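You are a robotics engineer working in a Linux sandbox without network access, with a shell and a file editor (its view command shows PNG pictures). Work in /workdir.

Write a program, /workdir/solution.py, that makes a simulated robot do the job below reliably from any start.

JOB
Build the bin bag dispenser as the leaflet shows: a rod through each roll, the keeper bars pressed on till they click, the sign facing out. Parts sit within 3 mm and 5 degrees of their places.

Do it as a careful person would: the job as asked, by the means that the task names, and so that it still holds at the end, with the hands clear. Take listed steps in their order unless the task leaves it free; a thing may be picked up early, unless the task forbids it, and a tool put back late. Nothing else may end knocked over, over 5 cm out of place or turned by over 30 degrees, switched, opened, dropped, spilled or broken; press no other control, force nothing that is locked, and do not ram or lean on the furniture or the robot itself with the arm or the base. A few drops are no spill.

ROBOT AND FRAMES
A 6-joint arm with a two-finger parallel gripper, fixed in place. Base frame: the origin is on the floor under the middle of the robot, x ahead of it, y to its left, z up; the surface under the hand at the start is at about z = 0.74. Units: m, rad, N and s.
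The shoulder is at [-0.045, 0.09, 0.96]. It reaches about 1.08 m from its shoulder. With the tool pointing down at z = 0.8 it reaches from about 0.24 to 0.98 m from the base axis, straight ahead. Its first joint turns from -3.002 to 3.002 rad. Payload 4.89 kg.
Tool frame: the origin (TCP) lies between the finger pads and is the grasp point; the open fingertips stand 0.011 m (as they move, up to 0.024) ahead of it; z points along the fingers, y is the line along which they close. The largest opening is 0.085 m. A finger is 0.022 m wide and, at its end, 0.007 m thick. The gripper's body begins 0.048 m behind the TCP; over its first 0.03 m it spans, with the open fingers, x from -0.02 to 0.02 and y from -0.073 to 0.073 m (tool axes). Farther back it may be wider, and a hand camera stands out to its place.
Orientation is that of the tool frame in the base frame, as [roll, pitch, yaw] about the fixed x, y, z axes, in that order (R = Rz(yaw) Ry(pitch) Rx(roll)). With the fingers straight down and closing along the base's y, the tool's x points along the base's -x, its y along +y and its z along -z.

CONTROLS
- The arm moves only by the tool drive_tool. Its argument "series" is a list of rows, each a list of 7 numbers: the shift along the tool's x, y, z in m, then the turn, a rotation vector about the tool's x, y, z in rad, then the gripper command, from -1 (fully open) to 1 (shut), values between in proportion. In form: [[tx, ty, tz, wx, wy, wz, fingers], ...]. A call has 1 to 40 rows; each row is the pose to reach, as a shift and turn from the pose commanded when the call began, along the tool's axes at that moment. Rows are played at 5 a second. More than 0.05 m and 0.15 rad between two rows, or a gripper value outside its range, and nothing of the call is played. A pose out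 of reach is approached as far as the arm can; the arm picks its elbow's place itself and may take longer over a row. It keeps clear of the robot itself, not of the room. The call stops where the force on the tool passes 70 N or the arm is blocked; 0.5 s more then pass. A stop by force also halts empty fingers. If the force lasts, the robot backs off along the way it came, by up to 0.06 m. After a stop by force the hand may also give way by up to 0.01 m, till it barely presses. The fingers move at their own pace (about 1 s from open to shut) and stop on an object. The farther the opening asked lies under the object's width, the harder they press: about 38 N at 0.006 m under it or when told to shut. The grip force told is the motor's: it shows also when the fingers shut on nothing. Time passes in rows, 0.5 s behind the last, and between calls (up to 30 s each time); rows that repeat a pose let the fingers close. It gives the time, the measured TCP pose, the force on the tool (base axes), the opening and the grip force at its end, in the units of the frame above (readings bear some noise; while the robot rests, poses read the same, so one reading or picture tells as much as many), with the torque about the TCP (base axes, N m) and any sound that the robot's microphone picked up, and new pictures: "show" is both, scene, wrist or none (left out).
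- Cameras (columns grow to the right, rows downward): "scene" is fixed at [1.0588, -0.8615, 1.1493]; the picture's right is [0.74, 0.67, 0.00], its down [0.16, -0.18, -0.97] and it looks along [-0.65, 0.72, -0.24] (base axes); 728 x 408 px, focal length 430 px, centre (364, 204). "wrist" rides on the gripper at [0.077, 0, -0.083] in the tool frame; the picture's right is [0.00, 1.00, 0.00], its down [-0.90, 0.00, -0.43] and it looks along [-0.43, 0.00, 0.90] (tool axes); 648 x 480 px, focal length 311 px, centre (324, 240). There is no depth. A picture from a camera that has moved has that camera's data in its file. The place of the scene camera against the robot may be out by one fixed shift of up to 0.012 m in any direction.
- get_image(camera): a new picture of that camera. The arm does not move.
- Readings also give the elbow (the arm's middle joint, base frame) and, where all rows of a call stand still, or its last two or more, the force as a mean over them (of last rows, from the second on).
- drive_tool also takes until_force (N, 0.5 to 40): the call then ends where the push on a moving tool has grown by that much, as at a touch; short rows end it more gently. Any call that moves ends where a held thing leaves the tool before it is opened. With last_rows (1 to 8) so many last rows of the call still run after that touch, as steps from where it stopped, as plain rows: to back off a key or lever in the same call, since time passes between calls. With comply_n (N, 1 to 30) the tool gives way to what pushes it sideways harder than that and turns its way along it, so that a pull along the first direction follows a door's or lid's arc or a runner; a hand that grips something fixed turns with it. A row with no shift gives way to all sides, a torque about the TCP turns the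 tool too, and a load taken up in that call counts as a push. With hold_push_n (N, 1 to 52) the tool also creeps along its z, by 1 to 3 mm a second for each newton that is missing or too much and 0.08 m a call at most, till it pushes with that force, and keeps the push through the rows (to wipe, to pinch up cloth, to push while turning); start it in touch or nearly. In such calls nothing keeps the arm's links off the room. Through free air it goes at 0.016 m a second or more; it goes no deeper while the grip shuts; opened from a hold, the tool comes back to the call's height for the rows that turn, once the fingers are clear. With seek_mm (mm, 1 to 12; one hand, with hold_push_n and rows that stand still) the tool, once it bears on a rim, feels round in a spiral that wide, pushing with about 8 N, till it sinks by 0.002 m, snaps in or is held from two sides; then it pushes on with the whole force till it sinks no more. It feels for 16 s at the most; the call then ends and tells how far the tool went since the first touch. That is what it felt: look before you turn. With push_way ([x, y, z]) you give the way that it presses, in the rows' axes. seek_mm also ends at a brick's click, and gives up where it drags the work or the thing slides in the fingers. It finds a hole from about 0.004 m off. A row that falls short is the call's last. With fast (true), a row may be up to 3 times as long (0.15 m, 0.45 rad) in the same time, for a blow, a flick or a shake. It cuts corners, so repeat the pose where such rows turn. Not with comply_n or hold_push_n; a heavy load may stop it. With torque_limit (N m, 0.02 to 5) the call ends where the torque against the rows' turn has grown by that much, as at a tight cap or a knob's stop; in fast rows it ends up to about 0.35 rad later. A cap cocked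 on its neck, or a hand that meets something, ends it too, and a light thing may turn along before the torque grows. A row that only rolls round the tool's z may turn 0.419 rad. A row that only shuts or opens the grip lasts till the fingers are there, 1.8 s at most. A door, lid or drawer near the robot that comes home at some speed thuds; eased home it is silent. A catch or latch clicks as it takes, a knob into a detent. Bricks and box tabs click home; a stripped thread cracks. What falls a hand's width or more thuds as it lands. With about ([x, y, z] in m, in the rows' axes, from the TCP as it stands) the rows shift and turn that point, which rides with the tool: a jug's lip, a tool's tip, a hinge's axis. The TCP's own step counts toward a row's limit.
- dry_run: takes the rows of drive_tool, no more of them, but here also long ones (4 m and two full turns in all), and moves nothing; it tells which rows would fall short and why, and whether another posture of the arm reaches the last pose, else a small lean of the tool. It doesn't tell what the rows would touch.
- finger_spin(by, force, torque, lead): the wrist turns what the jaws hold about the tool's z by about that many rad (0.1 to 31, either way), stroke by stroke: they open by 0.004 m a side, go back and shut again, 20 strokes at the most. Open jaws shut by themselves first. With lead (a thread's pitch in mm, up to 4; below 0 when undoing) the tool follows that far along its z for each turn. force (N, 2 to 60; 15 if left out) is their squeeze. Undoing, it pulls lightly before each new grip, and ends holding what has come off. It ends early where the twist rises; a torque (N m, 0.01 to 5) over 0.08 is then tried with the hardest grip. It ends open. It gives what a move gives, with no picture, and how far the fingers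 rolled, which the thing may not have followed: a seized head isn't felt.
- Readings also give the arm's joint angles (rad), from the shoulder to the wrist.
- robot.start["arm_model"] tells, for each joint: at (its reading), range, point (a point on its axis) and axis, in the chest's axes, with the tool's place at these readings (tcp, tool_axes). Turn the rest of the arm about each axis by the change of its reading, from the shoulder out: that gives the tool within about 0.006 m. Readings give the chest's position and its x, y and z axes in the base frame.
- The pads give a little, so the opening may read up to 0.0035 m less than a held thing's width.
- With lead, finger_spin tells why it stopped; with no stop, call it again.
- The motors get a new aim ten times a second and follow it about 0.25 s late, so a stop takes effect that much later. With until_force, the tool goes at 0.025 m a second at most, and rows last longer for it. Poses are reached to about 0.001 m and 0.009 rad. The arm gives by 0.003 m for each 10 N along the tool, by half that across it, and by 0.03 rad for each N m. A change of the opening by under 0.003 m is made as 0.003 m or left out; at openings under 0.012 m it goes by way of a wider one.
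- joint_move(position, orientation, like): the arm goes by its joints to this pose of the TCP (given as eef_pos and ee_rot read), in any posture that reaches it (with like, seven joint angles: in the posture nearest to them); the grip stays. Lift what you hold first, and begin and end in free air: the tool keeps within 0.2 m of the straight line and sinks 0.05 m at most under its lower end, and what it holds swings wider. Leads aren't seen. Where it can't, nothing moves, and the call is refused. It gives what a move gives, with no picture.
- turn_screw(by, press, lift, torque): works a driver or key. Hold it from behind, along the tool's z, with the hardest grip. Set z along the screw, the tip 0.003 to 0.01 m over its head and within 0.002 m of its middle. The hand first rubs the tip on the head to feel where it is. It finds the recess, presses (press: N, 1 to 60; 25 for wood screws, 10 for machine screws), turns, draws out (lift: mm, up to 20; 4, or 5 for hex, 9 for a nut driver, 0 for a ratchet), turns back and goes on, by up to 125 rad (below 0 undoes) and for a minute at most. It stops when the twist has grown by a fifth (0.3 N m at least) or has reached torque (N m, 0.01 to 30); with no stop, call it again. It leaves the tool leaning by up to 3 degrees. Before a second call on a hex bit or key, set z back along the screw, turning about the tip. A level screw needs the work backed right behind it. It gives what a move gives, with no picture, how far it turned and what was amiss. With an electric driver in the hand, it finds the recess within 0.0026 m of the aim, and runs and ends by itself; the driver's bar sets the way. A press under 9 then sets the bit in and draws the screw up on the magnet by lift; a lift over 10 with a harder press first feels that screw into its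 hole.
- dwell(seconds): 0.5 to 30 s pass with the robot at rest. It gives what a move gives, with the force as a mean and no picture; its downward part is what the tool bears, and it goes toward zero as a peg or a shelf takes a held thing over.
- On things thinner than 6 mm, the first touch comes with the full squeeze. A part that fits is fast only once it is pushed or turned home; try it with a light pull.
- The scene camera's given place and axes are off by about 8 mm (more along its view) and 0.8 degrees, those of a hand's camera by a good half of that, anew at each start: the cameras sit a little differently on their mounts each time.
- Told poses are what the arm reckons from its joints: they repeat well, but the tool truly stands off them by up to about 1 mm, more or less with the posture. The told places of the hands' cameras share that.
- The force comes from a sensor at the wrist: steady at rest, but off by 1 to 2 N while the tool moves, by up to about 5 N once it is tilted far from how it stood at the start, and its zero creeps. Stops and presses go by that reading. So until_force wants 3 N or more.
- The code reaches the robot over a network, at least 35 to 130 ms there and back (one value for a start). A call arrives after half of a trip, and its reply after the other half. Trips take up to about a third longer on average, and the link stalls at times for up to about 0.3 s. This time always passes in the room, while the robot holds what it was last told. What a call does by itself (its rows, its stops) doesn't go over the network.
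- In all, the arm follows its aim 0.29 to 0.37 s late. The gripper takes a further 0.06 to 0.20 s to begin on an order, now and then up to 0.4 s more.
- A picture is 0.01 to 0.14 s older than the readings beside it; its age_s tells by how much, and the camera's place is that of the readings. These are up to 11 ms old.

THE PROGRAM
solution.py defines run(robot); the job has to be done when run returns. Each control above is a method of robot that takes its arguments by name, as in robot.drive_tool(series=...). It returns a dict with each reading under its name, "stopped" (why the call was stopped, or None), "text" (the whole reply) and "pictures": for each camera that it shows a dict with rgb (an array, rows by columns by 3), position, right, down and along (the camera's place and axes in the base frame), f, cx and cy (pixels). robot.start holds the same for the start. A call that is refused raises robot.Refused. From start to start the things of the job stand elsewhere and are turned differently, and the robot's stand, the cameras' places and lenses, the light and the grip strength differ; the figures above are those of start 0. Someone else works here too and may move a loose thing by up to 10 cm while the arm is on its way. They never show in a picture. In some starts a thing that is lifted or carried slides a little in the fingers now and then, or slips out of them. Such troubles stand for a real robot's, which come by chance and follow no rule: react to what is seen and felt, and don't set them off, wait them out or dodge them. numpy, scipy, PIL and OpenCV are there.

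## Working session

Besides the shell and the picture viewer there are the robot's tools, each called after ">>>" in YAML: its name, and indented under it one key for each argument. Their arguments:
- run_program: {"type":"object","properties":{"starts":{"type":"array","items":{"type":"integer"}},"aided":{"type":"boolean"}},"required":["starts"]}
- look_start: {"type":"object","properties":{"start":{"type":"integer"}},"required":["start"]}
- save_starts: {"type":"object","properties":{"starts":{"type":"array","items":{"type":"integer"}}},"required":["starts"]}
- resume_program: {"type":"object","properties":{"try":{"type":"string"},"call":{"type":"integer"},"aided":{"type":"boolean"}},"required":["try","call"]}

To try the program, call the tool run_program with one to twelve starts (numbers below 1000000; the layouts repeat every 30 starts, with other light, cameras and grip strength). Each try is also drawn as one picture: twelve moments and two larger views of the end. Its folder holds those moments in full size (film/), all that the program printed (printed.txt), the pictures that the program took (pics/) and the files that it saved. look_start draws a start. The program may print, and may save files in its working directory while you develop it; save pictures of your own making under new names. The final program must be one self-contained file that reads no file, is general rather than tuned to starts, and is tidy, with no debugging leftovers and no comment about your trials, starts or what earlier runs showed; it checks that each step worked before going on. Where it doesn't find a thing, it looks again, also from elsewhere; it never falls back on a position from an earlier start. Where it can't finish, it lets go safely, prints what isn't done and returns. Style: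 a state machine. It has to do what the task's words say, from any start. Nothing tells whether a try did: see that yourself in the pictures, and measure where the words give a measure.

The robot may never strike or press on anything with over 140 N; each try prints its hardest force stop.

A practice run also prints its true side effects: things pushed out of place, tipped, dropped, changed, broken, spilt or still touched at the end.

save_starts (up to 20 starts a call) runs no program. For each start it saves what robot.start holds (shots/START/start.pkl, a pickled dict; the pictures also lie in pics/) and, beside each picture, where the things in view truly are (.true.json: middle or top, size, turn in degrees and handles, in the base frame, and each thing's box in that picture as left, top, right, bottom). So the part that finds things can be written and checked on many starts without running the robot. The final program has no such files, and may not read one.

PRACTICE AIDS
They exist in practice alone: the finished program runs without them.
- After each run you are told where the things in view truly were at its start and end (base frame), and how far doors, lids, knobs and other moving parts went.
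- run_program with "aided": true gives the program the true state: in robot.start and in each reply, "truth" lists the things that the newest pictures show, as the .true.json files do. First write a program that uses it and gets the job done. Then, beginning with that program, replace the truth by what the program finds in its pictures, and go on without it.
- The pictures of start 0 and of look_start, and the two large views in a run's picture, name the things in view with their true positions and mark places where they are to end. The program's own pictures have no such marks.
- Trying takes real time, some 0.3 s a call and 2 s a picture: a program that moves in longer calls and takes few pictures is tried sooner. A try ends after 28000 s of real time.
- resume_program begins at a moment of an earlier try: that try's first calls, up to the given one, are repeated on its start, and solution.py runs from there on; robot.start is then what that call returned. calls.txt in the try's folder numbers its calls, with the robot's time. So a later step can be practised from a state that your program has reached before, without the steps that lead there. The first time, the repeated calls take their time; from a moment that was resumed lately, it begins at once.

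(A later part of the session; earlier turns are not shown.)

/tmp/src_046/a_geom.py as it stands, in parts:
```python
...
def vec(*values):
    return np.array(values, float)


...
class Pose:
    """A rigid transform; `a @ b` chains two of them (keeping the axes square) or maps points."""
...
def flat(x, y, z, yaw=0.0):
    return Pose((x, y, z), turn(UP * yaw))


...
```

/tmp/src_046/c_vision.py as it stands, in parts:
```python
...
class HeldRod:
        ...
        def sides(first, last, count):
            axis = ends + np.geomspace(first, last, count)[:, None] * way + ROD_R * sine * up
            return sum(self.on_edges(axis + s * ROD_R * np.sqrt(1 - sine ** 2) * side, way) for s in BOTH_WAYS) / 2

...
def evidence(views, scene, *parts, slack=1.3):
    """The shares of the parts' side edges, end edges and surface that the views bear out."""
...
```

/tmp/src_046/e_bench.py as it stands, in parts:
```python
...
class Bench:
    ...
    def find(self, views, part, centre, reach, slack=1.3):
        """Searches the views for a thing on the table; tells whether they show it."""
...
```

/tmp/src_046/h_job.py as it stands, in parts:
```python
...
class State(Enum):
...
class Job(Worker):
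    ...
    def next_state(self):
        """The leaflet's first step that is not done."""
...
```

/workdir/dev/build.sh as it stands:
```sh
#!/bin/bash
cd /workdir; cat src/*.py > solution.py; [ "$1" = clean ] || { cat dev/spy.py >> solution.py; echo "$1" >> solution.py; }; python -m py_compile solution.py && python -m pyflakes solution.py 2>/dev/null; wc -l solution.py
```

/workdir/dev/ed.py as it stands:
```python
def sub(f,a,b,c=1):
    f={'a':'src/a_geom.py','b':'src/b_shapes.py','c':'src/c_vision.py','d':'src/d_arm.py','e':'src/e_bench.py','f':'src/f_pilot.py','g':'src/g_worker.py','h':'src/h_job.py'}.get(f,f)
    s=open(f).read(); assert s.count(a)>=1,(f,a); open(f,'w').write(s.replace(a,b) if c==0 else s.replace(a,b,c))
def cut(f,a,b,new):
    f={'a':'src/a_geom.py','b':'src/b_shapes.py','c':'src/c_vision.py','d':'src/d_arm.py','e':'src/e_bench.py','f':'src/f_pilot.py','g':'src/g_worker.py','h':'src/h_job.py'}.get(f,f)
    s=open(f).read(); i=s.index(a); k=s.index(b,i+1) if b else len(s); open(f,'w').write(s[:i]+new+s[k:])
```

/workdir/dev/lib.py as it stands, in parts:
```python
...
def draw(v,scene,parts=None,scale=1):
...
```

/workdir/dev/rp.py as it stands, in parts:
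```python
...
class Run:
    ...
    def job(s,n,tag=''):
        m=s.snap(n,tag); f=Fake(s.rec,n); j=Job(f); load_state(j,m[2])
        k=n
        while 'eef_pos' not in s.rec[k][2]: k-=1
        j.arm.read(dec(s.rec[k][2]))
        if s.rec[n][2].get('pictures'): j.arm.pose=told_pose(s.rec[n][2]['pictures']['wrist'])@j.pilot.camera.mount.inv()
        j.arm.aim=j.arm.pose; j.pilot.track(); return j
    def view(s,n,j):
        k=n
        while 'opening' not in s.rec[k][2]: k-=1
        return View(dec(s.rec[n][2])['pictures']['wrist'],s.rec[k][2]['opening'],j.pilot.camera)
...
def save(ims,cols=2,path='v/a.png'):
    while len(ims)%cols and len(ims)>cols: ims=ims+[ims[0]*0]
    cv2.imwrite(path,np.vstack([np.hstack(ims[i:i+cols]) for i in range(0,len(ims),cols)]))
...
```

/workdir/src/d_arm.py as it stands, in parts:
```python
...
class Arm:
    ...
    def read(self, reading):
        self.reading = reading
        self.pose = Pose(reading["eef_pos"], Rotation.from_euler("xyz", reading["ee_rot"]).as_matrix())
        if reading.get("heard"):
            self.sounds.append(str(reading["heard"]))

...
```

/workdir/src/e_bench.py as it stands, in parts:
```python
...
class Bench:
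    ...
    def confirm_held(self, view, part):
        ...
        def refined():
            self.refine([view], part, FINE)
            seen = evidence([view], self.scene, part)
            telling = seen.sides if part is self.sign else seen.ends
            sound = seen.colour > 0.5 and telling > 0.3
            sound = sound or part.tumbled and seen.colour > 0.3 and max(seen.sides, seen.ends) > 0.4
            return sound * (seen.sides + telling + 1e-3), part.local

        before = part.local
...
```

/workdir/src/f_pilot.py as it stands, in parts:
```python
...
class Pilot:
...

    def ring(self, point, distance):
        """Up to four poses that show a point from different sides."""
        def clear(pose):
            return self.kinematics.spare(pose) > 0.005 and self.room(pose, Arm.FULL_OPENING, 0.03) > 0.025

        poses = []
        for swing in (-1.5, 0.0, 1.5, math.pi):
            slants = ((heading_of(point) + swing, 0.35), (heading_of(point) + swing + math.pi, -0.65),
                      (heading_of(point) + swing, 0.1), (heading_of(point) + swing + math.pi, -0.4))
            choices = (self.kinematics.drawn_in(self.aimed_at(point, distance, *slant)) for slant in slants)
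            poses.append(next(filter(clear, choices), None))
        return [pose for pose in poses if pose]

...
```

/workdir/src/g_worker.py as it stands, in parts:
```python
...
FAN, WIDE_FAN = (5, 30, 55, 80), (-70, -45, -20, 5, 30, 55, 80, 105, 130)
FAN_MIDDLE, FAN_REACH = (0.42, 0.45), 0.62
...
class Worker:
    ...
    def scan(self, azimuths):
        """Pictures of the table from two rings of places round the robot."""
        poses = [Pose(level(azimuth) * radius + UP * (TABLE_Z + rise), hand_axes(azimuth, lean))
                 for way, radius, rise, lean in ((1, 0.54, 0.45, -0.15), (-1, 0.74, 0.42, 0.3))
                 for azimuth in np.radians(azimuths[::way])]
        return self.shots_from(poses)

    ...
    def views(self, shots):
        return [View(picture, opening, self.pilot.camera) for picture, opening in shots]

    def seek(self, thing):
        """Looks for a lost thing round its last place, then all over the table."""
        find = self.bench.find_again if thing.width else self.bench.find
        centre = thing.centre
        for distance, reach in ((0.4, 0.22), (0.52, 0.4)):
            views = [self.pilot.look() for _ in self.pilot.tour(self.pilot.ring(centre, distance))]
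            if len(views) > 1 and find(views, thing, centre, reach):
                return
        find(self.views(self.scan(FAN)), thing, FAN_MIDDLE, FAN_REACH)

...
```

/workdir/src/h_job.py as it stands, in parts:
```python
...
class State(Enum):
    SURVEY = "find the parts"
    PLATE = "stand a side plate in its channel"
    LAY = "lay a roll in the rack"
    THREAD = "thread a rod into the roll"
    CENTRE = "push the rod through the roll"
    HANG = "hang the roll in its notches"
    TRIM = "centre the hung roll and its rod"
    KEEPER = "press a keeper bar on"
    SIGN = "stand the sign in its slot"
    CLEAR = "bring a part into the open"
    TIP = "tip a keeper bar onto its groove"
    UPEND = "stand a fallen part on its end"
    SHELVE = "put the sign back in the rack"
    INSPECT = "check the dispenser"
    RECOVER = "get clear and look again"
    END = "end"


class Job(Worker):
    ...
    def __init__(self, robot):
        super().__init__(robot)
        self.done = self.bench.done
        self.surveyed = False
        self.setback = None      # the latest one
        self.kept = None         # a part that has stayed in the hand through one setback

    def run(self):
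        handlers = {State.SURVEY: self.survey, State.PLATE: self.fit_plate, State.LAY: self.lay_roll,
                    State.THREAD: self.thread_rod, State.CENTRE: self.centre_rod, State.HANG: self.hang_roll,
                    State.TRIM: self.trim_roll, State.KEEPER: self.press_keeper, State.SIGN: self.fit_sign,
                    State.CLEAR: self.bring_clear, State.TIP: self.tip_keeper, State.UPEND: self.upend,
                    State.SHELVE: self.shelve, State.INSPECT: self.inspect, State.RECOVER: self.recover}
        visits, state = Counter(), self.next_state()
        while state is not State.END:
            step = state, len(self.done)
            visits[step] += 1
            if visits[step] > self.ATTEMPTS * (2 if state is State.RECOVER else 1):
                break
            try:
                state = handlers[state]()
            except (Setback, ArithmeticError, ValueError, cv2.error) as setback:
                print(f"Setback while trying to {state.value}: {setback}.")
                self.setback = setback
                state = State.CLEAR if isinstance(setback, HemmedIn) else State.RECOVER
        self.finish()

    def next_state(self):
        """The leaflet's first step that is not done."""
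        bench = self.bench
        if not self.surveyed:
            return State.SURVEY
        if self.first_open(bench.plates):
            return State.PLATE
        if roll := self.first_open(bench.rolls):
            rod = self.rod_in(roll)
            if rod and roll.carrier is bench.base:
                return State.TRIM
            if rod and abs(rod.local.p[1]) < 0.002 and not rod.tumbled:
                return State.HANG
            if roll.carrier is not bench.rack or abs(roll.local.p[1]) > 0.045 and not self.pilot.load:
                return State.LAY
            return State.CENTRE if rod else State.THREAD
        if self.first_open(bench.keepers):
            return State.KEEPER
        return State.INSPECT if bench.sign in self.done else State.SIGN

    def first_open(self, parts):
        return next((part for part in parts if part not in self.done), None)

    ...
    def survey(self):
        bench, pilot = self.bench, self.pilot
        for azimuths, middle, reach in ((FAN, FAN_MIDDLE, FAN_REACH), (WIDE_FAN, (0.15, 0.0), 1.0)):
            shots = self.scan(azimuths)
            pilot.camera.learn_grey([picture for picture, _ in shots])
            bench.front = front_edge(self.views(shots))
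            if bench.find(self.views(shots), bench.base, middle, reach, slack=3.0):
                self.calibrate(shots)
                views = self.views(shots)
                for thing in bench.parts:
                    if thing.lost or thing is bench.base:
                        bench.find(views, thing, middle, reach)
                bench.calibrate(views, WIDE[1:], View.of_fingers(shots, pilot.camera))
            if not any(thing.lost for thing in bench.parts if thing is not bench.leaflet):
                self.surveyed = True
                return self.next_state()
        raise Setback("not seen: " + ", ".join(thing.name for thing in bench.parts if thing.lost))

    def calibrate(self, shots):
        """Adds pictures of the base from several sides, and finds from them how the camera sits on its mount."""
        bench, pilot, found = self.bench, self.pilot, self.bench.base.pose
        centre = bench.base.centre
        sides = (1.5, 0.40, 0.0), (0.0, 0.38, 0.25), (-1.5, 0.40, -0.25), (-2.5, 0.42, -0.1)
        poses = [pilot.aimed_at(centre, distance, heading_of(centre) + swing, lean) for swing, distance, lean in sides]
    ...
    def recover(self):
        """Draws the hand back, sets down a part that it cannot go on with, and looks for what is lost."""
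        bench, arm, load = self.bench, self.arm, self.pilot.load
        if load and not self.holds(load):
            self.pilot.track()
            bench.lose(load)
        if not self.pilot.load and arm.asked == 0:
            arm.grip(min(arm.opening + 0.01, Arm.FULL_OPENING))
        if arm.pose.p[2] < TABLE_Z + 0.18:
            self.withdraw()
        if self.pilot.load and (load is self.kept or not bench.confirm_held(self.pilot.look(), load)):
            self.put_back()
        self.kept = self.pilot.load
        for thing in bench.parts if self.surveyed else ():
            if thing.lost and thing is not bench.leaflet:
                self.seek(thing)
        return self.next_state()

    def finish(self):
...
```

View /workdir/v/a.png

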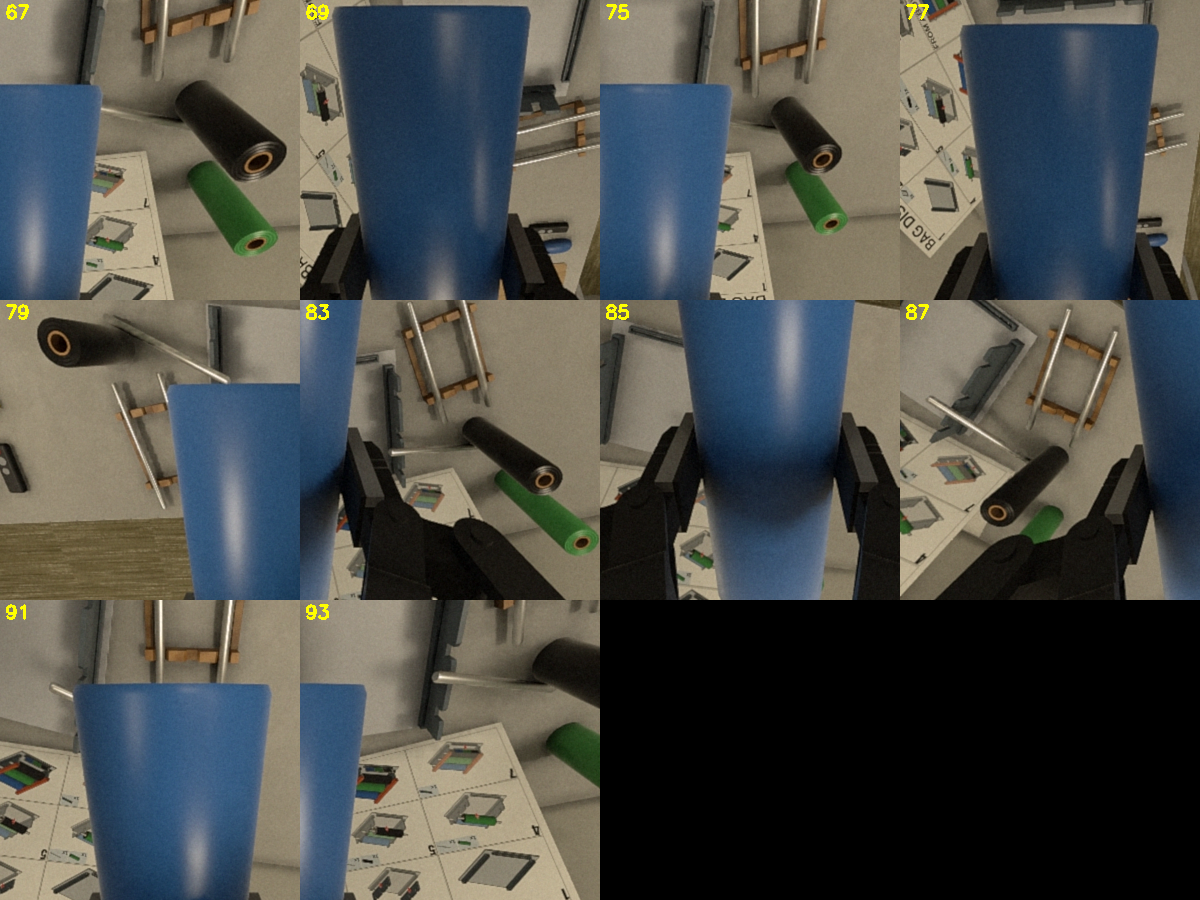

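```bash
cd /workdir && cat > /tmp/e1.py <<'E'
exec(open('dev/ed.py').read())
sub('h','''    RECOVER = "get clear and look again"
''','''    RECOVER = "get clear"
    SEEK = "look for what is lost"
''')
sub('h','''        self.kept = None         # a part that has stayed in the hand through one setback
''','''        self.kept = None         # a part that has stayed in the hand through one setback
        self.searches = Counter()        # how often each lost thing has been looked for in vain
''')
sub('h','''State.SHELVE: self.shelve, State.INSPECT: self.inspect, State.RECOVER: self.recover}
''','''State.SHELVE: self.shelve, State.INSPECT: self.inspect, State.RECOVER: self.recover,
                    State.SEEK: self.seek_lost}
''')
sub('h','''(2 if state is State.RECOVER else 1)''','''(2 if state in (State.RECOVER, State.SEEK) else 1)''')
sub('h','''                print(f"Setback while trying to {state.value}: {setback}.")
''','''                if str(setback) != str(self.setback):
                    print(f"Setback while trying to {state.value}: {setback}.")
''')
sub('h','''            return State.SURVEY
        if self.first_open(bench.plates):''','''            return State.SURVEY
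        if self.to_seek():
            return State.SEEK
        if self.first_open(bench.plates):''')
sub('h','''    def first_open(self, parts):
''','''    def to_seek(self):
        """A lost thing that is worth looking for now; a held roll would hide the small ones."""
        lost = (thing for thing in self.bench.parts if thing.lost and thing is not self.bench.leaflet)
        blinkered = self.pilot.load in self.bench.rolls
        return next((thing for thing in lost if self.searches[thing] < 3 and not (thing.width and blinkered)), None)

    def first_open(self, parts):
''')
sub('h','''        """Draws the hand back, sets down a part that it cannot go on with, and looks for what is lost."""''','''        """Draws the hand back, and sets down a part that it cannot go on with."""''')
sub('h','''        for thing in bench.parts if self.surveyed else ():
            if thing.lost and thing is not bench.leaflet:
                self.seek(thing)
        return self.next_state()
''','''        return self.next_state()

    def seek_lost(self):
        thing = self.to_seek()
        self.seek(thing, 0.5 * self.searches[thing])
        self.searches[thing] = self.searches[thing] + 1 if thing.lost else 0
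        return self.next_state()
''')
sub('g','''    def seek(self, thing):
        """Looks for a lost thing round its last place, then all over the table."""''','''    def seek(self, thing, swing):
        """Looks for a lost thing round its last place, then all over the table; `swing` varies the views."""''')
sub('g','''self.pilot.ring(centre, distance))''','''self.pilot.ring(centre, distance, swing))''')
sub('g','''        find(self.views(self.scan(FAN)), thing, FAN_MIDDLE, FAN_REACH)''','''        find(self.views(self.scan(np.add(FAN, 12 * swing))), thing, FAN_MIDDLE, FAN_REACH)''')
sub('f','''    def ring(self, point, distance):
        """Up to four poses that show a point from different sides."""''','''    def ring(self, point, distance, first):
        """Up to four poses that show a point from different sides, all swung round it by `first`."""''')
sub('f','''        for swing in (-1.5, 0.0, 1.5, math.pi):''','''        for swing in first + vec(-1.5, 0.0, 1.5, math.pi):''')
sub('e','''            telling = seen.sides if part is self.sign else seen.ends
            sound = seen.colour > 0.5 and telling > 0.3
            sound = sound or part.tumbled and seen.colour > 0.3 and max(seen.sides, seen.ends) > 0.4
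            return sound * (seen.sides + telling + 1e-3), part.local
''','''            telling = seen.sides if part is self.sign and not part.tumbled else seen.ends
            sound = seen.colour > 0.5 and telling > 0.3
            sound = sound or part.tumbled and seen.colour > 0.3 and max(seen.sides, seen.ends) > 0.3
            return sound * (seen.sides + telling), part.local
''')
E
python /tmp/e1.py; grep -n "\.seek(\|\.ring(" src/*.py; grep -n "part.lost = True\|\.lose(" src/*.py; awk 'length>120{print FILENAME": "FNR}' src/*.py
```

```text
src/g_worker.py:54:            views = [self.pilot.look() for _ in self.pilot.tour(self.pilot.ring(centre, distance, swing))]
src/h_job.py:751:        self.seek(thing, 0.5 * self.searches[thing])
src/e_bench.py:203:        part.lost = True
src/e_bench.py:248:            part.lost = True
src/e_bench.py:254:            self.lose(rod)
src/g_worker.py:64:            self.bench.lose(thing)
src/g_worker.py:88:        bench.lose(missing)
src/g_worker.py:157:            self.bench.lose(part)
src/g_worker.py:245:        self.bench.lose(part)
src/g_worker.py:324:        part.lost = True
src/h_job.py:692:            bench.lose(rod)
src/h_job.py:739:            bench.lose(load)
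```

```bash
cd /workdir && cat > /tmp/e1.py <<'E'
exec(open('dev/ed.py').read())
sub('e','''seen.colour > 0.3 and max(seen.sides, seen.ends) > 0.3''','''seen.colour > 0.3 and max(seen.sides, seen.ends) > 0.4''')
E
python /tmp/e1.py; cp -r src /tmp/src_049; dev/build.sh "DROPS=(7,['plate','bar','sign'],(4,20))" && python -c "import solution"
```

```text
2924 solution.py
```

>>> run_program:
  starts: [213,216,224,227,231,239]
  aided: true

```text
start 213: the program ran to its end; ended at 1692 s after 752 calls; force stops 0; side effects: none; picture: runs/049_start213/film.png
truly, at the start (base frame, m): dispenser base middle [0.456, 0.56, 0.752], turned -56.0 degrees; side plate middle [0.575, 0.433, 0.779], turned -44.0 degrees; side plate middle [0.608, 0.402, 0.779], turned -44.0 degrees; rod middle [0.264, 0.745, 0.76], turned -42.0 degrees; black bag roll middle [0.145, 0.755, 0.822], turned 38.0 degrees; rod middle [0.293, 0.718, 0.76], turned -42.0 degrees; green bag roll middle [0.245, 0.902, 0.822], turned -72.0 degrees; rod middle [0.323, 0.692, 0.76], turned -42.0 degrees; blue bag roll middle [0.104, 0.836, 0.822], turned 149.0 degrees; colour sign middle [0.64, 0.371, 0.764], turned -134.0 degrees; keeper bar middle [0.706, 0.328, 0.748], turned -42.0 degrees; keeper bar middle [0.721, 0.28, 0.748], turned 138.0 degrees
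truly, at the end (base frame, m): dispenser base middle [0.456, 0.56, 0.752], turned -56.0 degrees; side plate middle [0.518, 0.487, 0.781], turned 124.0 degrees; side plate middle [0.412, 0.645, 0.781], turned -56.0 degrees; black bag roll middle [0.404, 0.526, 0.792], turned 34.0 degrees; colour sign middle [0.443, 0.514, 0.805], turned -102.0 degrees; keeper bar middle [0.518, 0.487, 0.815], turned 124.0 degrees; keeper bar middle [0.412, 0.645, 0.815], turned -56.0 degrees; dust drawer middle [0.965, -0.018, 0.764], turned -45.0 degrees; dust drawer middle [1.025, 0.042, 0.764], turned -45.0 degrees; brush roller middle [0.905, -0.078, 0.765], turned 45.0 degrees; sweeper wheel middle [1.068, 0.129, 0.774], turned -135.0 degrees; sweeper wheel middle [1.104, 0.092, 0.774], turned -135.0 degrees; sweeper wheel middle [1.141, 0.055, 0.774], turned -135.0 degrees; wheel cradle middle [1.085, 0.11, 0.759], turned -45.0 degrees
Setback while trying to stand a side plate in its channel: the part has slipped out of the fingers.
Setback while trying to stand a fallen part on its end: the fingers did not shut on the side plate.
Setback while trying to stand a fallen part on its end: there is no room to take the side plate.
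Setback while trying to press a keeper bar on: the part has slipped out of the fingers.
Setback while trying to press a keeper bar on: no longer in its place: keeper bar.
Setback while trying to stand the sign in its slot: the part has slipped out of the fingers.
Setback while trying to stand a fallen part on its end: the sign is not under the hand.
Setback while trying to stand a fallen part on its end: the fingers met something on the way down to the sign.
Not done: sign.

start 216: the program ran to its end; ended at 1823 s after 724 calls; force stops 0; side effects: none; picture: runs/049_start216/film.png
truly, at the start (base frame, m): dispenser base middle [0.391, 0.363, 0.752], turned -42.0 degrees; side plate middle [0.523, 0.262, 0.779], turned -50.0 degrees; side plate middle [0.552, 0.228, 0.779], turned -50.0 degrees; rod middle [0.193, 0.516, 0.76], turned -31.0 degrees; black bag roll middle [0.091, 0.629, 0.822], turned 103.0 degrees; rod middle [0.227, 0.495, 0.76], turned -31.0 degrees; green bag roll middle [0.19, 0.693, 0.822], turned 135.0 degrees; rod middle [0.262, 0.474, 0.76], turned -31.0 degrees; blue bag roll middle [0.039, 0.532, 0.822], turned 130.0 degrees; colour sign middle [0.581, 0.193, 0.764], turned -140.0 degrees; keeper bar middle [0.699, 0.179, 0.748], turned -41.0 degrees; keeper bar middle [0.717, 0.07, 0.748], turned -58.0 degrees; rod rest middle [0.229, 0.495, 0.751], turned 59.0 degrees; dispenser leaflet middle [0.489, 0.619, 0.873], turned -45.0 degrees
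truly, at the end (base frame, m): dispenser base middle [0.391, 0.363, 0.752], turned -42.0 degrees; side plate middle [0.469, 0.306, 0.781], turned -42.0 degrees; side plate middle [0.329, 0.435, 0.781], turned -43.0 degrees; rod middle [0.35, 0.318, 0.796], turned -132.0 degrees; black bag roll middle [0.351, 0.318, 0.792], turned -132.0 degrees; rod middle [0.447, 0.425, 0.796], turned -132.0 degrees; green bag roll middle [0.399, 0.372, 0.792], turned 47.0 degrees; rod middle [0.399, 0.37, 0.796], turned 48.0 degrees; blue bag roll middle [0.448, 0.424, 0.792], turned -132.0 degrees; colour sign middle [0.541, 0.218, 0.778], turned -125.0 degrees; keeper bar middle [0.469, 0.306, 0.815], turned 138.0 degrees; keeper bar middle [0.329, 0.435, 0.815], turned 137.0 degrees; dispenser leaflet middle [0.285, 0.67, 0.873], turned -16.0 degrees; rod rest middle [0.226, 0.49, 0.751], turned 62.0 degrees
Setback while trying to stand a side plate in its channel: the part has slipped out of the fingers.
Setback while trying to thread a rod into the roll: no longer in its place: base.
Setback while trying to lay a roll in the rack: the fingers met something on the way down to the green roll.
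Setback while trying to thread a rod into the roll: no longer in its place: base.
Setback while trying to press a keeper bar on: the part has slipped out of the fingers.
Setback while trying to tip a keeper bar onto its groove: there is no room to take the keeper bar.
Setback while trying to stand the sign in its slot: the part has slipped out of the fingers.
Setback while trying to stand the sign in its slot: the sign is not where it was.
Setback while trying to put the sign back in the rack: the fingers did not shut on the sign.
Setback while trying to put the sign back in the rack: the sign is not under the hand.
Setback while trying to stand the sign in its slot: no longer in its place: base, plate rack, rod rest.
Setback while trying to stand the sign in its slot: the sign is not where it was.
Setback while trying to put the sign back in the rack: the fingers did not shut on the sign.
Setback while trying to put the sign back in the rack: the fingers met something on the way down to the sign.
Setback while trying to put the sign back in the rack: the sign is not under the hand.
Setback while trying to stand the sign in its slot: no longer in its place: base, plate rack, rod rest.
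Not done: sign.

start 224: the program ran to its end; ended at 778 s after 256 calls; force stops 0; side effects: none; picture: runs/049_start224/film.png
truly, at the start (base frame, m): dispenser base middle [0.485, 0.381, 0.752], turned -135.0 degrees; side plate middle [0.631, 0.293, 0.779], turned -48.0 degrees; side plate middle [0.661, 0.259, 0.779], turned -48.0 degrees; rod middle [0.308, 0.559, 0.76], turned -43.0 degrees; black bag roll middle [0.341, 0.729, 0.822], turned 174.0 degrees; rod middle [0.337, 0.531, 0.76], turned -43.0 degrees; green bag roll middle [0.204, 0.705, 0.822], turned 134.0 degrees; rod middle [0.366, 0.504, 0.76], turned -43.0 degrees; blue bag roll middle [0.164, 0.582, 0.822], turned -92.0 degrees; colour sign middle [0.691, 0.226, 0.764], turned -138.0 degrees; keeper bar middle [0.846, 0.136, 0.748], turned -36.0 degrees; keeper bar middle [0.716, 0.156, 0.748], turned 144.0 degrees; rod rest middle [0.338, 0.53, 0.751], turned 47.0 degrees; slide clicker middle [0.053, 0.689, 0.749], turned -49.0 degrees
truly, at the end (base frame, m): dispenser base middle [0.485, 0.381, 0.752], turned -135.0 degrees; side plate middle [0.669, 0.244, 0.781], turned -47.0 degrees; side plate middle [0.688, 0.226, 0.779], turned -47.0 degrees; rod middle [0.308, 0.559, 0.76], turned -43.0 degrees; black bag roll middle [0.341, 0.729, 0.822], turned 174.0 degrees; rod middle [0.337, 0.531, 0.76], turned -43.0 degrees; green bag roll middle [0.204, 0.705, 0.822], turned 134.0 degrees; rod middle [0.366, 0.504, 0.76], turned -43.0 degrees; blue bag roll middle [0.164, 0.582, 0.822], turned -92.0 degrees; colour sign middle [0.717, 0.194, 0.764], turned -137.0 degrees; keeper bar middle [0.846, 0.136, 0.748], turned -36.0 degrees; keeper bar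 middle [0.725, 0.148, 0.748], turned 138.0 degrees; plate rack middle [0.686, 0.228, 0.75], turned -47.0 degrees
Setback while trying to stand a side plate in its channel: the part has slipped out of the fingers.
Setback while trying to stand a fallen part on its end: there is no room to take the side plate.
Setback while trying to bring a part into the open: the side plate is not under the hand.
Setback while trying to stand a fallen part on its end: there is no room to take the side plate.
Setback while trying to stand a fallen part on its end: no longer in its place: keeper bar.
Setback while trying to stand a fallen part on its end: the fingers did not shut on the side plate.
Setback while trying to stand a fallen part on its end: no longer in its place: keeper bar.
Not done: side plate, side plate, blue roll, green roll, black roll, keeper bar, keeper bar, sign.

start 227: the program ran to its end; ended at 1944 s after 829 calls; force stops 0; side effects: none; picture: runs/049_start227/film.png
truly, at the start (base frame, m): dispenser base middle [0.439, 0.502, 0.752], turned -48.0 degrees; side plate middle [0.626, 0.43, 0.779], turned -59.0 degrees; side plate middle [0.649, 0.392, 0.779], turned -59.0 degrees; rod middle [0.274, 0.689, 0.76], turned -57.0 degrees; black bag roll middle [0.178, 0.782, 0.822], turned 141.0 degrees; rod middle [0.295, 0.655, 0.76], turned -57.0 degrees; green bag roll middle [0.315, 0.917, 0.822], turned 152.0 degrees; rod middle [0.317, 0.621, 0.76], turned -57.0 degrees; blue bag roll middle [0.124, 0.674, 0.822], turned 114.0 degrees; colour sign middle [0.672, 0.353, 0.764], turned -149.0 degrees; keeper bar middle [0.741, 0.316, 0.748], turned -38.0 degrees; keeper bar middle [0.709, 0.186, 0.748], turned -34.0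 degrees; rod rest middle [0.296, 0.654, 0.751], turned 33.0 degrees
truly, at the end (base frame, m): dispenser base middle [0.439, 0.502, 0.752], turned -48.0 degrees; side plate middle [0.51, 0.438, 0.781], turned -48.0 degrees; side plate middle [0.383, 0.579, 0.781], turned -48.0 degrees; rod middle [0.393, 0.46, 0.796], turned 42.0 degrees; black bag roll middle [0.394, 0.461, 0.792], turned 42.0 degrees; rod middle [0.5, 0.557, 0.796], turned 42.0 degrees; green bag roll middle [0.446, 0.508, 0.792], turned 42.0 degrees; rod middle [0.446, 0.509, 0.796], turned -138.0 degrees; blue bag roll middle [0.501, 0.557, 0.792], turned -138.0 degrees; colour sign middle [0.354, 0.426, 0.766], turned -48.0 degrees; keeper bar middle [0.51, 0.438, 0.815], turned -48.0 degrees; keeper bar middle [0.383, 0.579, 0.815], turned 132.0 degrees; plate rack middle [0.646, 0.395, 0.75], turned -60.0 degrees; dispenser leaflet middle [0.644, 0.727, 0.873], turned -43.0 degrees; rod rest middle [0.296, 0.654, 0.751], turned 33.0 degrees
Setback while trying to stand a side plate in its channel: the part has slipped out of the fingers.
Setback while trying to tip a keeper bar onto its groove: no longer in its place: keeper bar.
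Setback while trying to stand the sign in its slot: the part has slipped out of the fingers.
Setback while trying to stand a fallen part on its end: there is no room to take the sign.
Setback while trying to stand a fallen part on its end: the plate rack is not where it was.
Setback while trying to stand the sign in its slot: the sign is not where it was.
Setback while trying to stand a fallen part on its end: the sign sits askew in the fingers.
The dispenser is built.

start 231: the program ran to its end; ended at 1936 s after 939 calls; force stops 0; side effects: none; picture: runs/049_start231/film.png
truly, at the start (base frame, m): dispenser base middle [0.496, 0.55, 0.752], turned 139.0 degrees; side plate middle [0.622, 0.424, 0.779], turned -30.0 degrees; side plate middle [0.661, 0.401, 0.779], turned -30.0 degrees; rod middle [0.323, 0.736, 0.76], turned -46.0 degrees; black bag roll middle [0.122, 0.707, 0.822], turned -141.0 degrees; rod middle [0.35, 0.707, 0.76], turned -46.0 degrees; green bag roll middle [0.306, 0.875, 0.822], turned -159.0 degrees; rod middle [0.378, 0.678, 0.76], turned -46.0 degrees; blue bag roll middle [0.201, 0.756, 0.822], turned 101.0 degrees; colour sign middle [0.7, 0.379, 0.764], turned -120.0 degrees; keeper bar middle [0.783, 0.356, 0.748], turned -43.0 degrees; keeper bar middle [0.738, 0.237, 0.748], turned -39.0 degrees; rod rest middle [0.351, 0.706, 0.751], turned 44.0 degrees
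truly, at the end (base frame, m): dispenser base middle [0.496, 0.55, 0.752], turned 139.0 degrees; side plate middle [0.418, 0.605, 0.781], turned -41.0 degrees; side plate middle [0.561, 0.481, 0.781], turned -41.0 degrees; rod middle [0.538, 0.597, 0.796], turned -131.0 degrees; black bag roll middle [0.538, 0.597, 0.792], turned -131.0 degrees; rod middle [0.442, 0.488, 0.796], turned -131.0 degrees; green bag roll middle [0.491, 0.543, 0.792], turned -130.0 degrees; rod middle [0.49, 0.543, 0.796], turned 49.0 degrees; blue bag roll middle [0.443, 0.487, 0.792], turned 49.0 degrees; colour sign middle [0.607, 0.38, 0.819], turned -32.0 degrees; keeper bar middle [0.561, 0.481, 0.815], turned 139.0 degrees; keeper bar middle [0.418, 0.605, 0.815], turned 139.0 degrees; plate rack middle [0.631, 0.365, 0.75], turned -32.0 degrees; dispenser leaflet middle [0.705, 0.705, 0.873], turned -47.0 degrees
Setback while trying to stand a side plate in its channel: the part has slipped out of the fingers.
Setback while trying to tip a keeper bar onto its groove: there is no room to take the keeper bar.
Setback while trying to press a keeper bar on: the fingers met something on the way down to the keeper bar.
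Setback while trying to stand the sign in its slot: the plate rack is not where it was.
Setback while trying to stand the sign in its slot: the part has slipped out of the fingers.
Setback while trying to stand a fallen part on its end: the sign sits askew in the fingers.
Not done: sign.

start 239: the program ran to its end; ended at 1684 s after 847 calls; force stops 0; side effects: none; picture: runs/049_start239/film.png
truly, at the start (base frame, m): dispenser base middle [0.514, 0.423, 0.752], turned -51.0 degrees; side plate middle [0.656, 0.325, 0.779], turned -44.0 degrees; side plate middle [0.689, 0.294, 0.779], turned -44.0 degrees; rod middle [0.329, 0.617, 0.76], turned -39.0 degrees; black bag roll middle [0.555, 0.776, 0.822], turned -180.0 degrees; rod middle [0.361, 0.592, 0.76], turned -39.0 degrees; green bag roll middle [0.426, 0.779, 0.822], turned 76.0 degrees; rod middle [0.392, 0.567, 0.76], turned -39.0 degrees; blue bag roll middle [0.237, 0.647, 0.822], turned 32.0 degrees; colour sign middle [0.721, 0.263, 0.764], turned -134.0 degrees; keeper bar middle [0.773, 0.229, 0.748], turned -40.0 degrees; keeper bar middle [0.812, 0.153, 0.748], turned -38.0 degrees; plate rack middle [0.689, 0.294, 0.75], turned -44.0 degrees
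truly, at the end (base frame, m): dispenser base middle [0.514, 0.423, 0.752], turned -51.0 degrees; side plate middle [0.581, 0.355, 0.781], turned -51.0 degrees; side plate middle [0.463, 0.504, 0.781], turned -52.0 degrees; rod middle [0.465, 0.385, 0.796], turned -141.0 degrees; black bag roll middle [0.465, 0.384, 0.792], turned -142.0 degrees; rod middle [0.578, 0.474, 0.796], turned 39.0 degrees; green bag roll middle [0.522, 0.428, 0.792], turned 39.0 degrees; rod middle [0.522, 0.429, 0.796], turned -141.0 degrees; blue bag roll middle [0.577, 0.474, 0.792], turned 38.0 degrees; colour sign middle [0.424, 0.352, 0.766], turned -51.0 degrees; keeper bar middle [0.581, 0.355, 0.815], turned -52.0 degrees; keeper bar middle [0.463, 0.504, 0.815], turned 128.0 degrees; plate rack middle [0.687, 0.296, 0.75], turned -44.0 degrees; dispenser leaflet middle [0.775, 0.561, 0.873], turned -47.0 degrees; rod rest middle [0.361, 0.592, 0.751], turned 51.0 degrees
Setback while trying to stand a side plate in its channel: the part has slipped out of the fingers.
Setback while trying to stand a fallen part on its end: the sign does not go home.
Setback while trying to stand a fallen part on its end: the part has slipped out of the fingers.
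Setback while trying to stand a fallen part on its end: the sign sits askew in the fingers.
Setback while trying to stand a fallen part on its end: the sign does not go home.
The dispenser is built.
```

```bash
cd /workdir && cat > /tmp/t8.py <<'E'
exec(open('dev/rp.py').read())
r=Run('49_216'); last=None
for n,(name,kw,l) in enumerate(r.rec):
    for t in l.get('truth') or []:
        if 'dispenser leaflet' in t['name'] and (t['centre'],t['yaw'])!=last: last=(t['centre'],t['yaw']); print(n,last)
E
python /tmp/t8.py; dev/lg 49_216 | grep -n "==\|!!\|DROP\|find\|gone" | cut -c1-130 | head -50
```

```text
0 ([0.489, 0.619, 0.873], -45.0)
112 ([0.4, 0.662, 0.873], -44.0)
187 ([0.4, 0.664, 0.873], -44.0)
193 ([0.407, 0.67, 0.873], -44.0)
560 ([0.407, 0.671, 0.873], -44.0)
599 ([0.398, 0.668, 0.873], -44.0)
601 ([0.332, 0.673, 0.873], -23.0)
627 ([0.325, 0.681, 0.873], -22.0)
629 ([0.325, 0.682, 0.873], -22.0)
642 ([0.329, 0.685, 0.873], -21.0)
657 ([0.33, 0.687, 0.873], -21.0)
658 ([0.334, 0.691, 0.873], -20.0)
669 ([0.332, 0.687, 0.873], -21.0)
671 ([0.297, 0.669, 0.873], -16.0)
699 ([0.285, 0.67, 0.873], -16.0)
1:== SURVEY 0 t 0 cpu 1
2:  find#16 base True 53/55/91 [0.394 0.365 0.752]
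8:  find#24 base True 70/89/92 [0.392 0.364 0.753]
9:  find#24 plate rack True 99/79/82 [0.553 0.228 0.751]
10:  find#24 rod rest True 65/39/64 [0.229 0.495 0.752]
11:  find#24 leaflet False  [0.    0.095 0.873]
12:  find#24 blue roll True 88/91/83 [0.039 0.533 0.823]
13:  find#24 green roll True 84/90/87 [0.19  0.693 0.823]
14:  find#24 black roll True 97/100/74 [0.091 0.63  0.823]
15:  find#24 keeper bar True 98/100/85 [0.7   0.179 0.749]
16:  find#24 keeper bar True 99/90/85 [0.717 0.07  0.749]
18:== PLATE 24 t 42.6 cpu 33
26:    .39 DROP plate row 1/5 [0.4453, 0.2806, 0.9039] o=0.0
27:!! the part has slipped out of the fingers
28:== SEEK 42 t 99.1 cpu 35
30:== PLATE 50 t 118.8 cpu 40
35:== PLATE 52 t 128.7 cpu 41
47:== PLATE 72 t 161.0 cpu 44
52:== LAY 74 t 164.9 cpu 45
63:== THREAD 93 t 209.1 cpu 53
70:  gone ['base']
71:!! no longer in its place: base
72:== SEEK 111 t 241.0 cpu 57
73:  find#119 base True 85/79/84 [0.392 0.363 0.753]
74:== THREAD 119 t 262.6 cpu 59
84:== CENTRE 135 t 294.3 cpu 63
92:== HANG 145 t 319.6 cpu 64
105:== TRIM 165 t 371.7 cpu 87
115:== LAY 181 t 409.9 cpu 88
120:!! the fingers met something on the way down to the green roll
121:== LAY 187 t 425.0 cpu 92
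132:== THREAD 206 t 476.8 cpu 108
146:== CENTRE 232 t 527.3 cpu 114
154:== HANG 242 t 551.6 cpu 116
167:== TRIM 262 t 601.7 cpu 136
177:== LAY 278 t 640.0 cpu 138
188:== THREAD 297 t 684.0 cpu 146
195:  gone ['base']
196:!! no longer in its place: base
197:== SEEK 315 t 716.4 cpu 150
198:  find#323 base True 87/83/87 [0.392 0.363 0.753]
199:== THREAD 323 t 737.4 cpu 159
209:== CENTRE 339 t 777.2 cpu 162
217:== HANG 349 t 801.4 cpu 164
230:== TRIM 369 t 849.9 cpu 182
240:== KEEPER 385 t 888.5 cpu 184
246:    .400 DROP bar row 9/12 [0.607, 0.2871, 0.9148] o=0.0
247:!! the part has slipped out of the fingers
248:== SEEK 403 t 919.3 cpu 186
249:  find#411 keeper bar True 100/100/70 [0.746 0.122 0.749]
```

```bash
cd /workdir && cat > /tmp/t8.py <<'E'
exec(open('dev/rp.py').read())
r=Run('49_216')
for n in range(85,114):
    name,kw,l=r.rec[n]
    print(n,l.get('eef_pos'),l.get('ft_force'),[(t['centre'],t['yaw']) for t in l.get('truth') or [] if 'dispenser leaflet' in t['name']])
j=r.job(24,'cal'); b=j.bench
b.leaflet.lost=False; b.leaflet.pose=flat(0.489,0.619,0.7405,math.radians(-45))@Pose((0,-0.0965,0))
ns=[n for n in range(1,25) if r.rec[n][2].get('pictures')]
vs=[r.view(n,j) for n in ns]
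print(evidence(vs,b.scene,b.leaflet))
save([cv2.resize(draw(v,b.scene),None,fx=0.5,fy=0.5,interpolation=cv2.INTER_AREA) for v in vs],4)
E
python /tmp/t8.py; grep -h "leaflet False" runs/*/log.txt | wc -l;  grep -h "find#.* leaflet True" runs/*/log.txt | awk '{print $4}' | tr '\n' ' ' | fold -w 200; grep -l "find#.* leaflet False" runs/*/log.txt
```

```text
85 [0.4705, 0.1881, 0.9286] [0.7, -1.2, -2.1] [([0.489, 0.619, 0.873], -45.0)]
86 None None [([0.489, 0.619, 0.873], -45.0)]
87 [0.47, 0.1893, 0.8237] [0.9, -1.4, -2.0] [([0.489, 0.619, 0.873], -45.0)]
88 [0.4711, 0.1895, 0.789] [0.4, -0.6, -0.7] [([0.489, 0.619, 0.873], -45.0)]
89 [0.4703, 0.1888, 0.789] [1.0, -0.5, -0.8] [([0.489, 0.619, 0.873], -45.0)]
90 [0.4701, 0.1887, 0.8187] [0.9, -1.0, -0.9] [([0.489, 0.619, 0.873], -45.0)]
91 [0.4702, 0.1888, 0.8489] [0.6, -1.0, -0.8] [([0.489, 0.619, 0.873], -45.0)]
92 [0.5684, 0.2484, 1.0287] [-0.9, 0.2, -0.4] [([0.489, 0.619, 0.873], -45.0)]
93 None None [([0.489, 0.619, 0.873], -45.0)]
94 [0.2561, 0.5516, 0.9977] [-0.1, 0.5, 0.2] [([0.489, 0.619, 0.873], -45.0)]
95 None None [([0.489, 0.619, 0.873], -45.0)]
96 [0.2161, 0.4732, 0.834] [0.7, -0.5, -0.5] [([0.489, 0.619, 0.873], -45.0)]
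97 None None [([0.489, 0.619, 0.873], -45.0)]
98 [0.2143, 0.4728, 0.8034] [0.9, -0.7, -0.4] [([0.489, 0.619, 0.873], -45.0)]
99 [0.2143, 0.473, 0.7737] [0.8, -0.3, -0.3] [([0.489, 0.619, 0.873], -45.0)]
100 [0.2143, 0.473, 0.7736] [0.6, -0.3, -0.3] [([0.489, 0.619, 0.873], -45.0)]
101 [0.2144, 0.4728, 0.8038] [0.9, -0.8, -1.8] [([0.489, 0.619, 0.873], -45.0)]
102 [0.2143, 0.4731, 0.8335] [1.1, -1.0, -1.6] [([0.489, 0.619, 0.873], -45.0)]
103 None None [([0.489, 0.619, 0.873], -45.0)]
104 [0.563, 0.1879, 1.0277] [-0.1, 0.4, -1.1] []
105 None None []
106 [0.7047, 0.3809, 0.8004] [0.0, 0.4, -0.6] [([0.489, 0.619, 0.873], -45.0)]
107 [0.6998, 0.3766, 0.8] [-0.2, 0.6, -0.7] [([0.489, 0.619, 0.873], -45.0)]
108 None None [([0.489, 0.619, 0.873], -45.0)]
109 [0.7032, 0.373, 0.8298] [-0.2, 0.5, -0.8] [([0.489, 0.619, 0.873], -45.0)]
110 [0.7068, 0.3687, 0.8593] [-0.3, 0.2, -0.6] [([0.489, 0.619, 0.873], -45.0)]
111 None None [([0.489, 0.619, 0.873], -45.0)]
112 [0.3241, 0.4259, 1.0512] [0.0, 0.2, -1.2] [([0.4, 0.662, 0.873], -44.0)]
113 None None [([0.4, 0.662, 0.873], -44.0)]
Evidence(sides=np.float64(0.925754060324826), ends=np.float64(0.37681159420289856), colour=np.float32(0.74595207))
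5
63/93/73 64/92/72 61/89/72 64/92/73 69/93/71 70/86/72 73/94/71 70/85/72 75/94/71 71/85/72 72/93/71 71/86/72 64/92/72 97/92/72 72/85/72 76/70/72 98/92/72 72/93/73 74/91/75 78/91/72 80/71/72 69/90/73 68
/94/73 70/92/73 69/70/72 70/91/73 97/91/73 75/93/75 76/93/72 78/82/71 79/95/73 83/89/71 73/88/71 61/88/72 72/96/69 96/90/67 65/95/70 78/84/71 81/94/72 71/87/71 67/88/72 96/89/67 63/95/70 82/94/73 86/8
9/72 71/90/72 63/97/69 77/96/69 71/94/71 68/92/74 54/95/74 62/90/72 71/94/71 58/94/74 54/93/68 99/91/73 70/93/73 74/93/75 74/96/72 85/79/72 65/92/73 64/90/72 78/83/71 69/93/74 66/91/72 83/90/71 60/89/
69 71/84/60 83/91/69 73/91/68 83/77/72 66/96/74 87/73/71 70/88/71 65/91/72 83/89/71 72/83/60 83/90/70 68/92/73 68/94/71 86/95/73 86/89/71 65/96/69 99/91/72 71/93/73 96/88/67 64/95/70 51/92/68 85/89/71
 72/88/71 68/90/72 77/95/68 74/94/71 53/95/74 95/89/67 87/82/68 80/90/71 71/89/71 69/87/73 79/97/71 70/96/69 70/85/73 65/87/75 77/96/72 66/90/73 90/81/68 54/96/73 73/93/71 53/90/70 81/90/71 76/89/74 6
5/92/74 73/43/73 68/88/71 66/91/72 81/89/71 60/88/69 69/88/71 64/91/75 75/96/72 76/89/69 86/74/74 72/87/66 79/87/73 69/96/71 70/88/72 90/95/71 runs/028_start22/log.txt
runs/049_start216/log.txt
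runs/049_start224/log.txt
```

View /workdir/v/a.png

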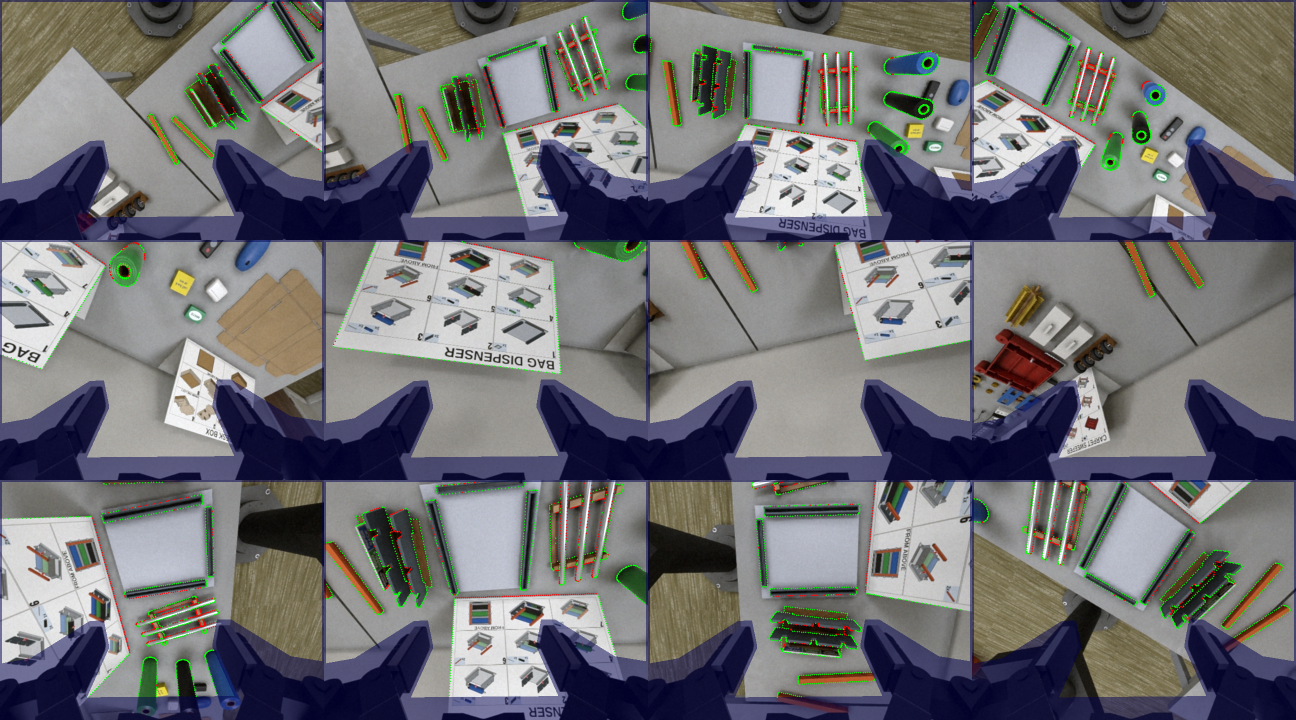

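```bash
cd /workdir && grep -h "leaflet False" runs/*/log.txt; sed -n 454,510p src/c_vision.py; python dev/rp.py 49_216 108 111 113 && cp v/a.png v/b.png && python /tmp/t8.py >/dev/null
```

```text
  find#24 leaflet False  [0.    0.078 0.868]
  seen#141 leaflet False 32/100/71 err [2.1, 0.6, 0.0] tilt 0
  seen#141 leaflet False 32/100/71 err [2.1, 0.6, 0.0] tilt 0
  find#24 leaflet False  [0.    0.095 0.873]
  find#24 leaflet False  [0.    0.095 0.873]
def search(views, parts, centre, reach, yaws, count):
    """Where on the table the parts, moved as one, match the pictures' colours best.

    Returns motions that map present poses to found ones, the best first.
    """
    cell = 0.004
    frame = flat(*parts[0].centre[:2], 0, parts[0].pose.yaw)
    corners = frame.inv() @ np.vstack([p.pose @ p.shape.corners for p in parts])
    size = int(np.linalg.norm(corners[:, :2], axis=1).max() / cell) + 4
    line = np.arange(-size, size + 0.1, 0.5) * cell
    spots = np.stack(np.meshgrid(line, line, [2.0]), -1).reshape(-1, 3)
    depth, paint, _ = cast(parts, frame @ spots, np.tile(-UP, (len(spots), 1)))
    away, nearest = distance_transform_edt((paint == NOTHING).reshape(len(line), -1), return_indices=True)
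    spots[:, 2] = 2.0 - depth.reshape(away.shape)[tuple(nearest)].ravel()
    rim = ((away > 2) & (away < 7)).ravel()
    use = ((paint != NOTHING) | rim) & (paint != STEEL) & (paint != PRINT)
    spots, paint = spots[use], paint[use]
    zone = (spots[:, 1] > corners[:, 1].max() - 0.015) * 1 - (spots[:, 1] < corners[:, 1].min() + 0.015)
    telling = set(paint) - {NOTHING, PALE, WHITE, BORE}
    unlike = {view: 1 - np.max([view.likeness(k) for k in telling], axis=0) for view in views}

    line = np.arange(-size - int(reach / cell), size + int(reach / cell) + 1) * cell
    ground = np.stack(np.meshgrid(line + centre[0], line + centre[1]), -1)
    tier, layers = np.round(spots[:, 2] / max(0.01, np.ptp(spots[:, 2]) / 8)), []
    for kind, height in sorted(set(zip(paint, tier))):
        members = (paint == kind) & (tier == height)
        if members.sum() < 9:
            continue
        plane = np.dstack([ground, np.full(ground.shape[:2], spots[members, 2].mean())])
        total, seen = 0.08, 0.2
        for view in views:
            alike = view.likeness(kind) if kind != NOTHING else unlike[view]
            pixels, _ = view.project(plane)
            clear = view.sample(view.clear, pixels)
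            total, seen = total + view.sample(alike, pixels) * clear, seen + clear
        layers += [((kind, z), spots[members & (zone == z), :2], (total / seen).astype(np.float32))
                   for z in (-1, 0, 1) if (members & (zone == z)).sum() > 8]

    best, best_yaw = 0.0, 0.0
    for yaw in yaws:
        sums, counts = {}, Counter()
        for key, members, image in layers:
            cells = np.round(members @ turn(UP * yaw)[:2, :2].T / cell).astype(int).clip(-size, size) + size
            stamp = np.zeros((2 * size + 1, 2 * size + 1), np.float32)
            np.add.at(stamp, (cells[:, 1], cells[:, 0]), 1)
            sums[key] = sums.get(key, 0) + cv2.matchTemplate(image, stamp, cv2.TM_CCORR)
            counts[key] += len(members)
        score = np.mean([np.log(np.maximum(sums[k] / counts[k], 0) + 0.03) for k in sums], axis=0) + 10
        best_yaw, best = np.where(score > best, yaw, best_yaw), np.maximum(score, best)

    found = []
    for _ in range(count):
        i, j = np.unravel_index(best.argmax(), best.shape)
        found.append(flat(*ground[i + size, j + size], 0, best_yaw[i, j]) @ frame.inv())
        best[max(i - 6, 0):i + 7, max(j - 6, 0):j + 7] = 0
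    return found
```

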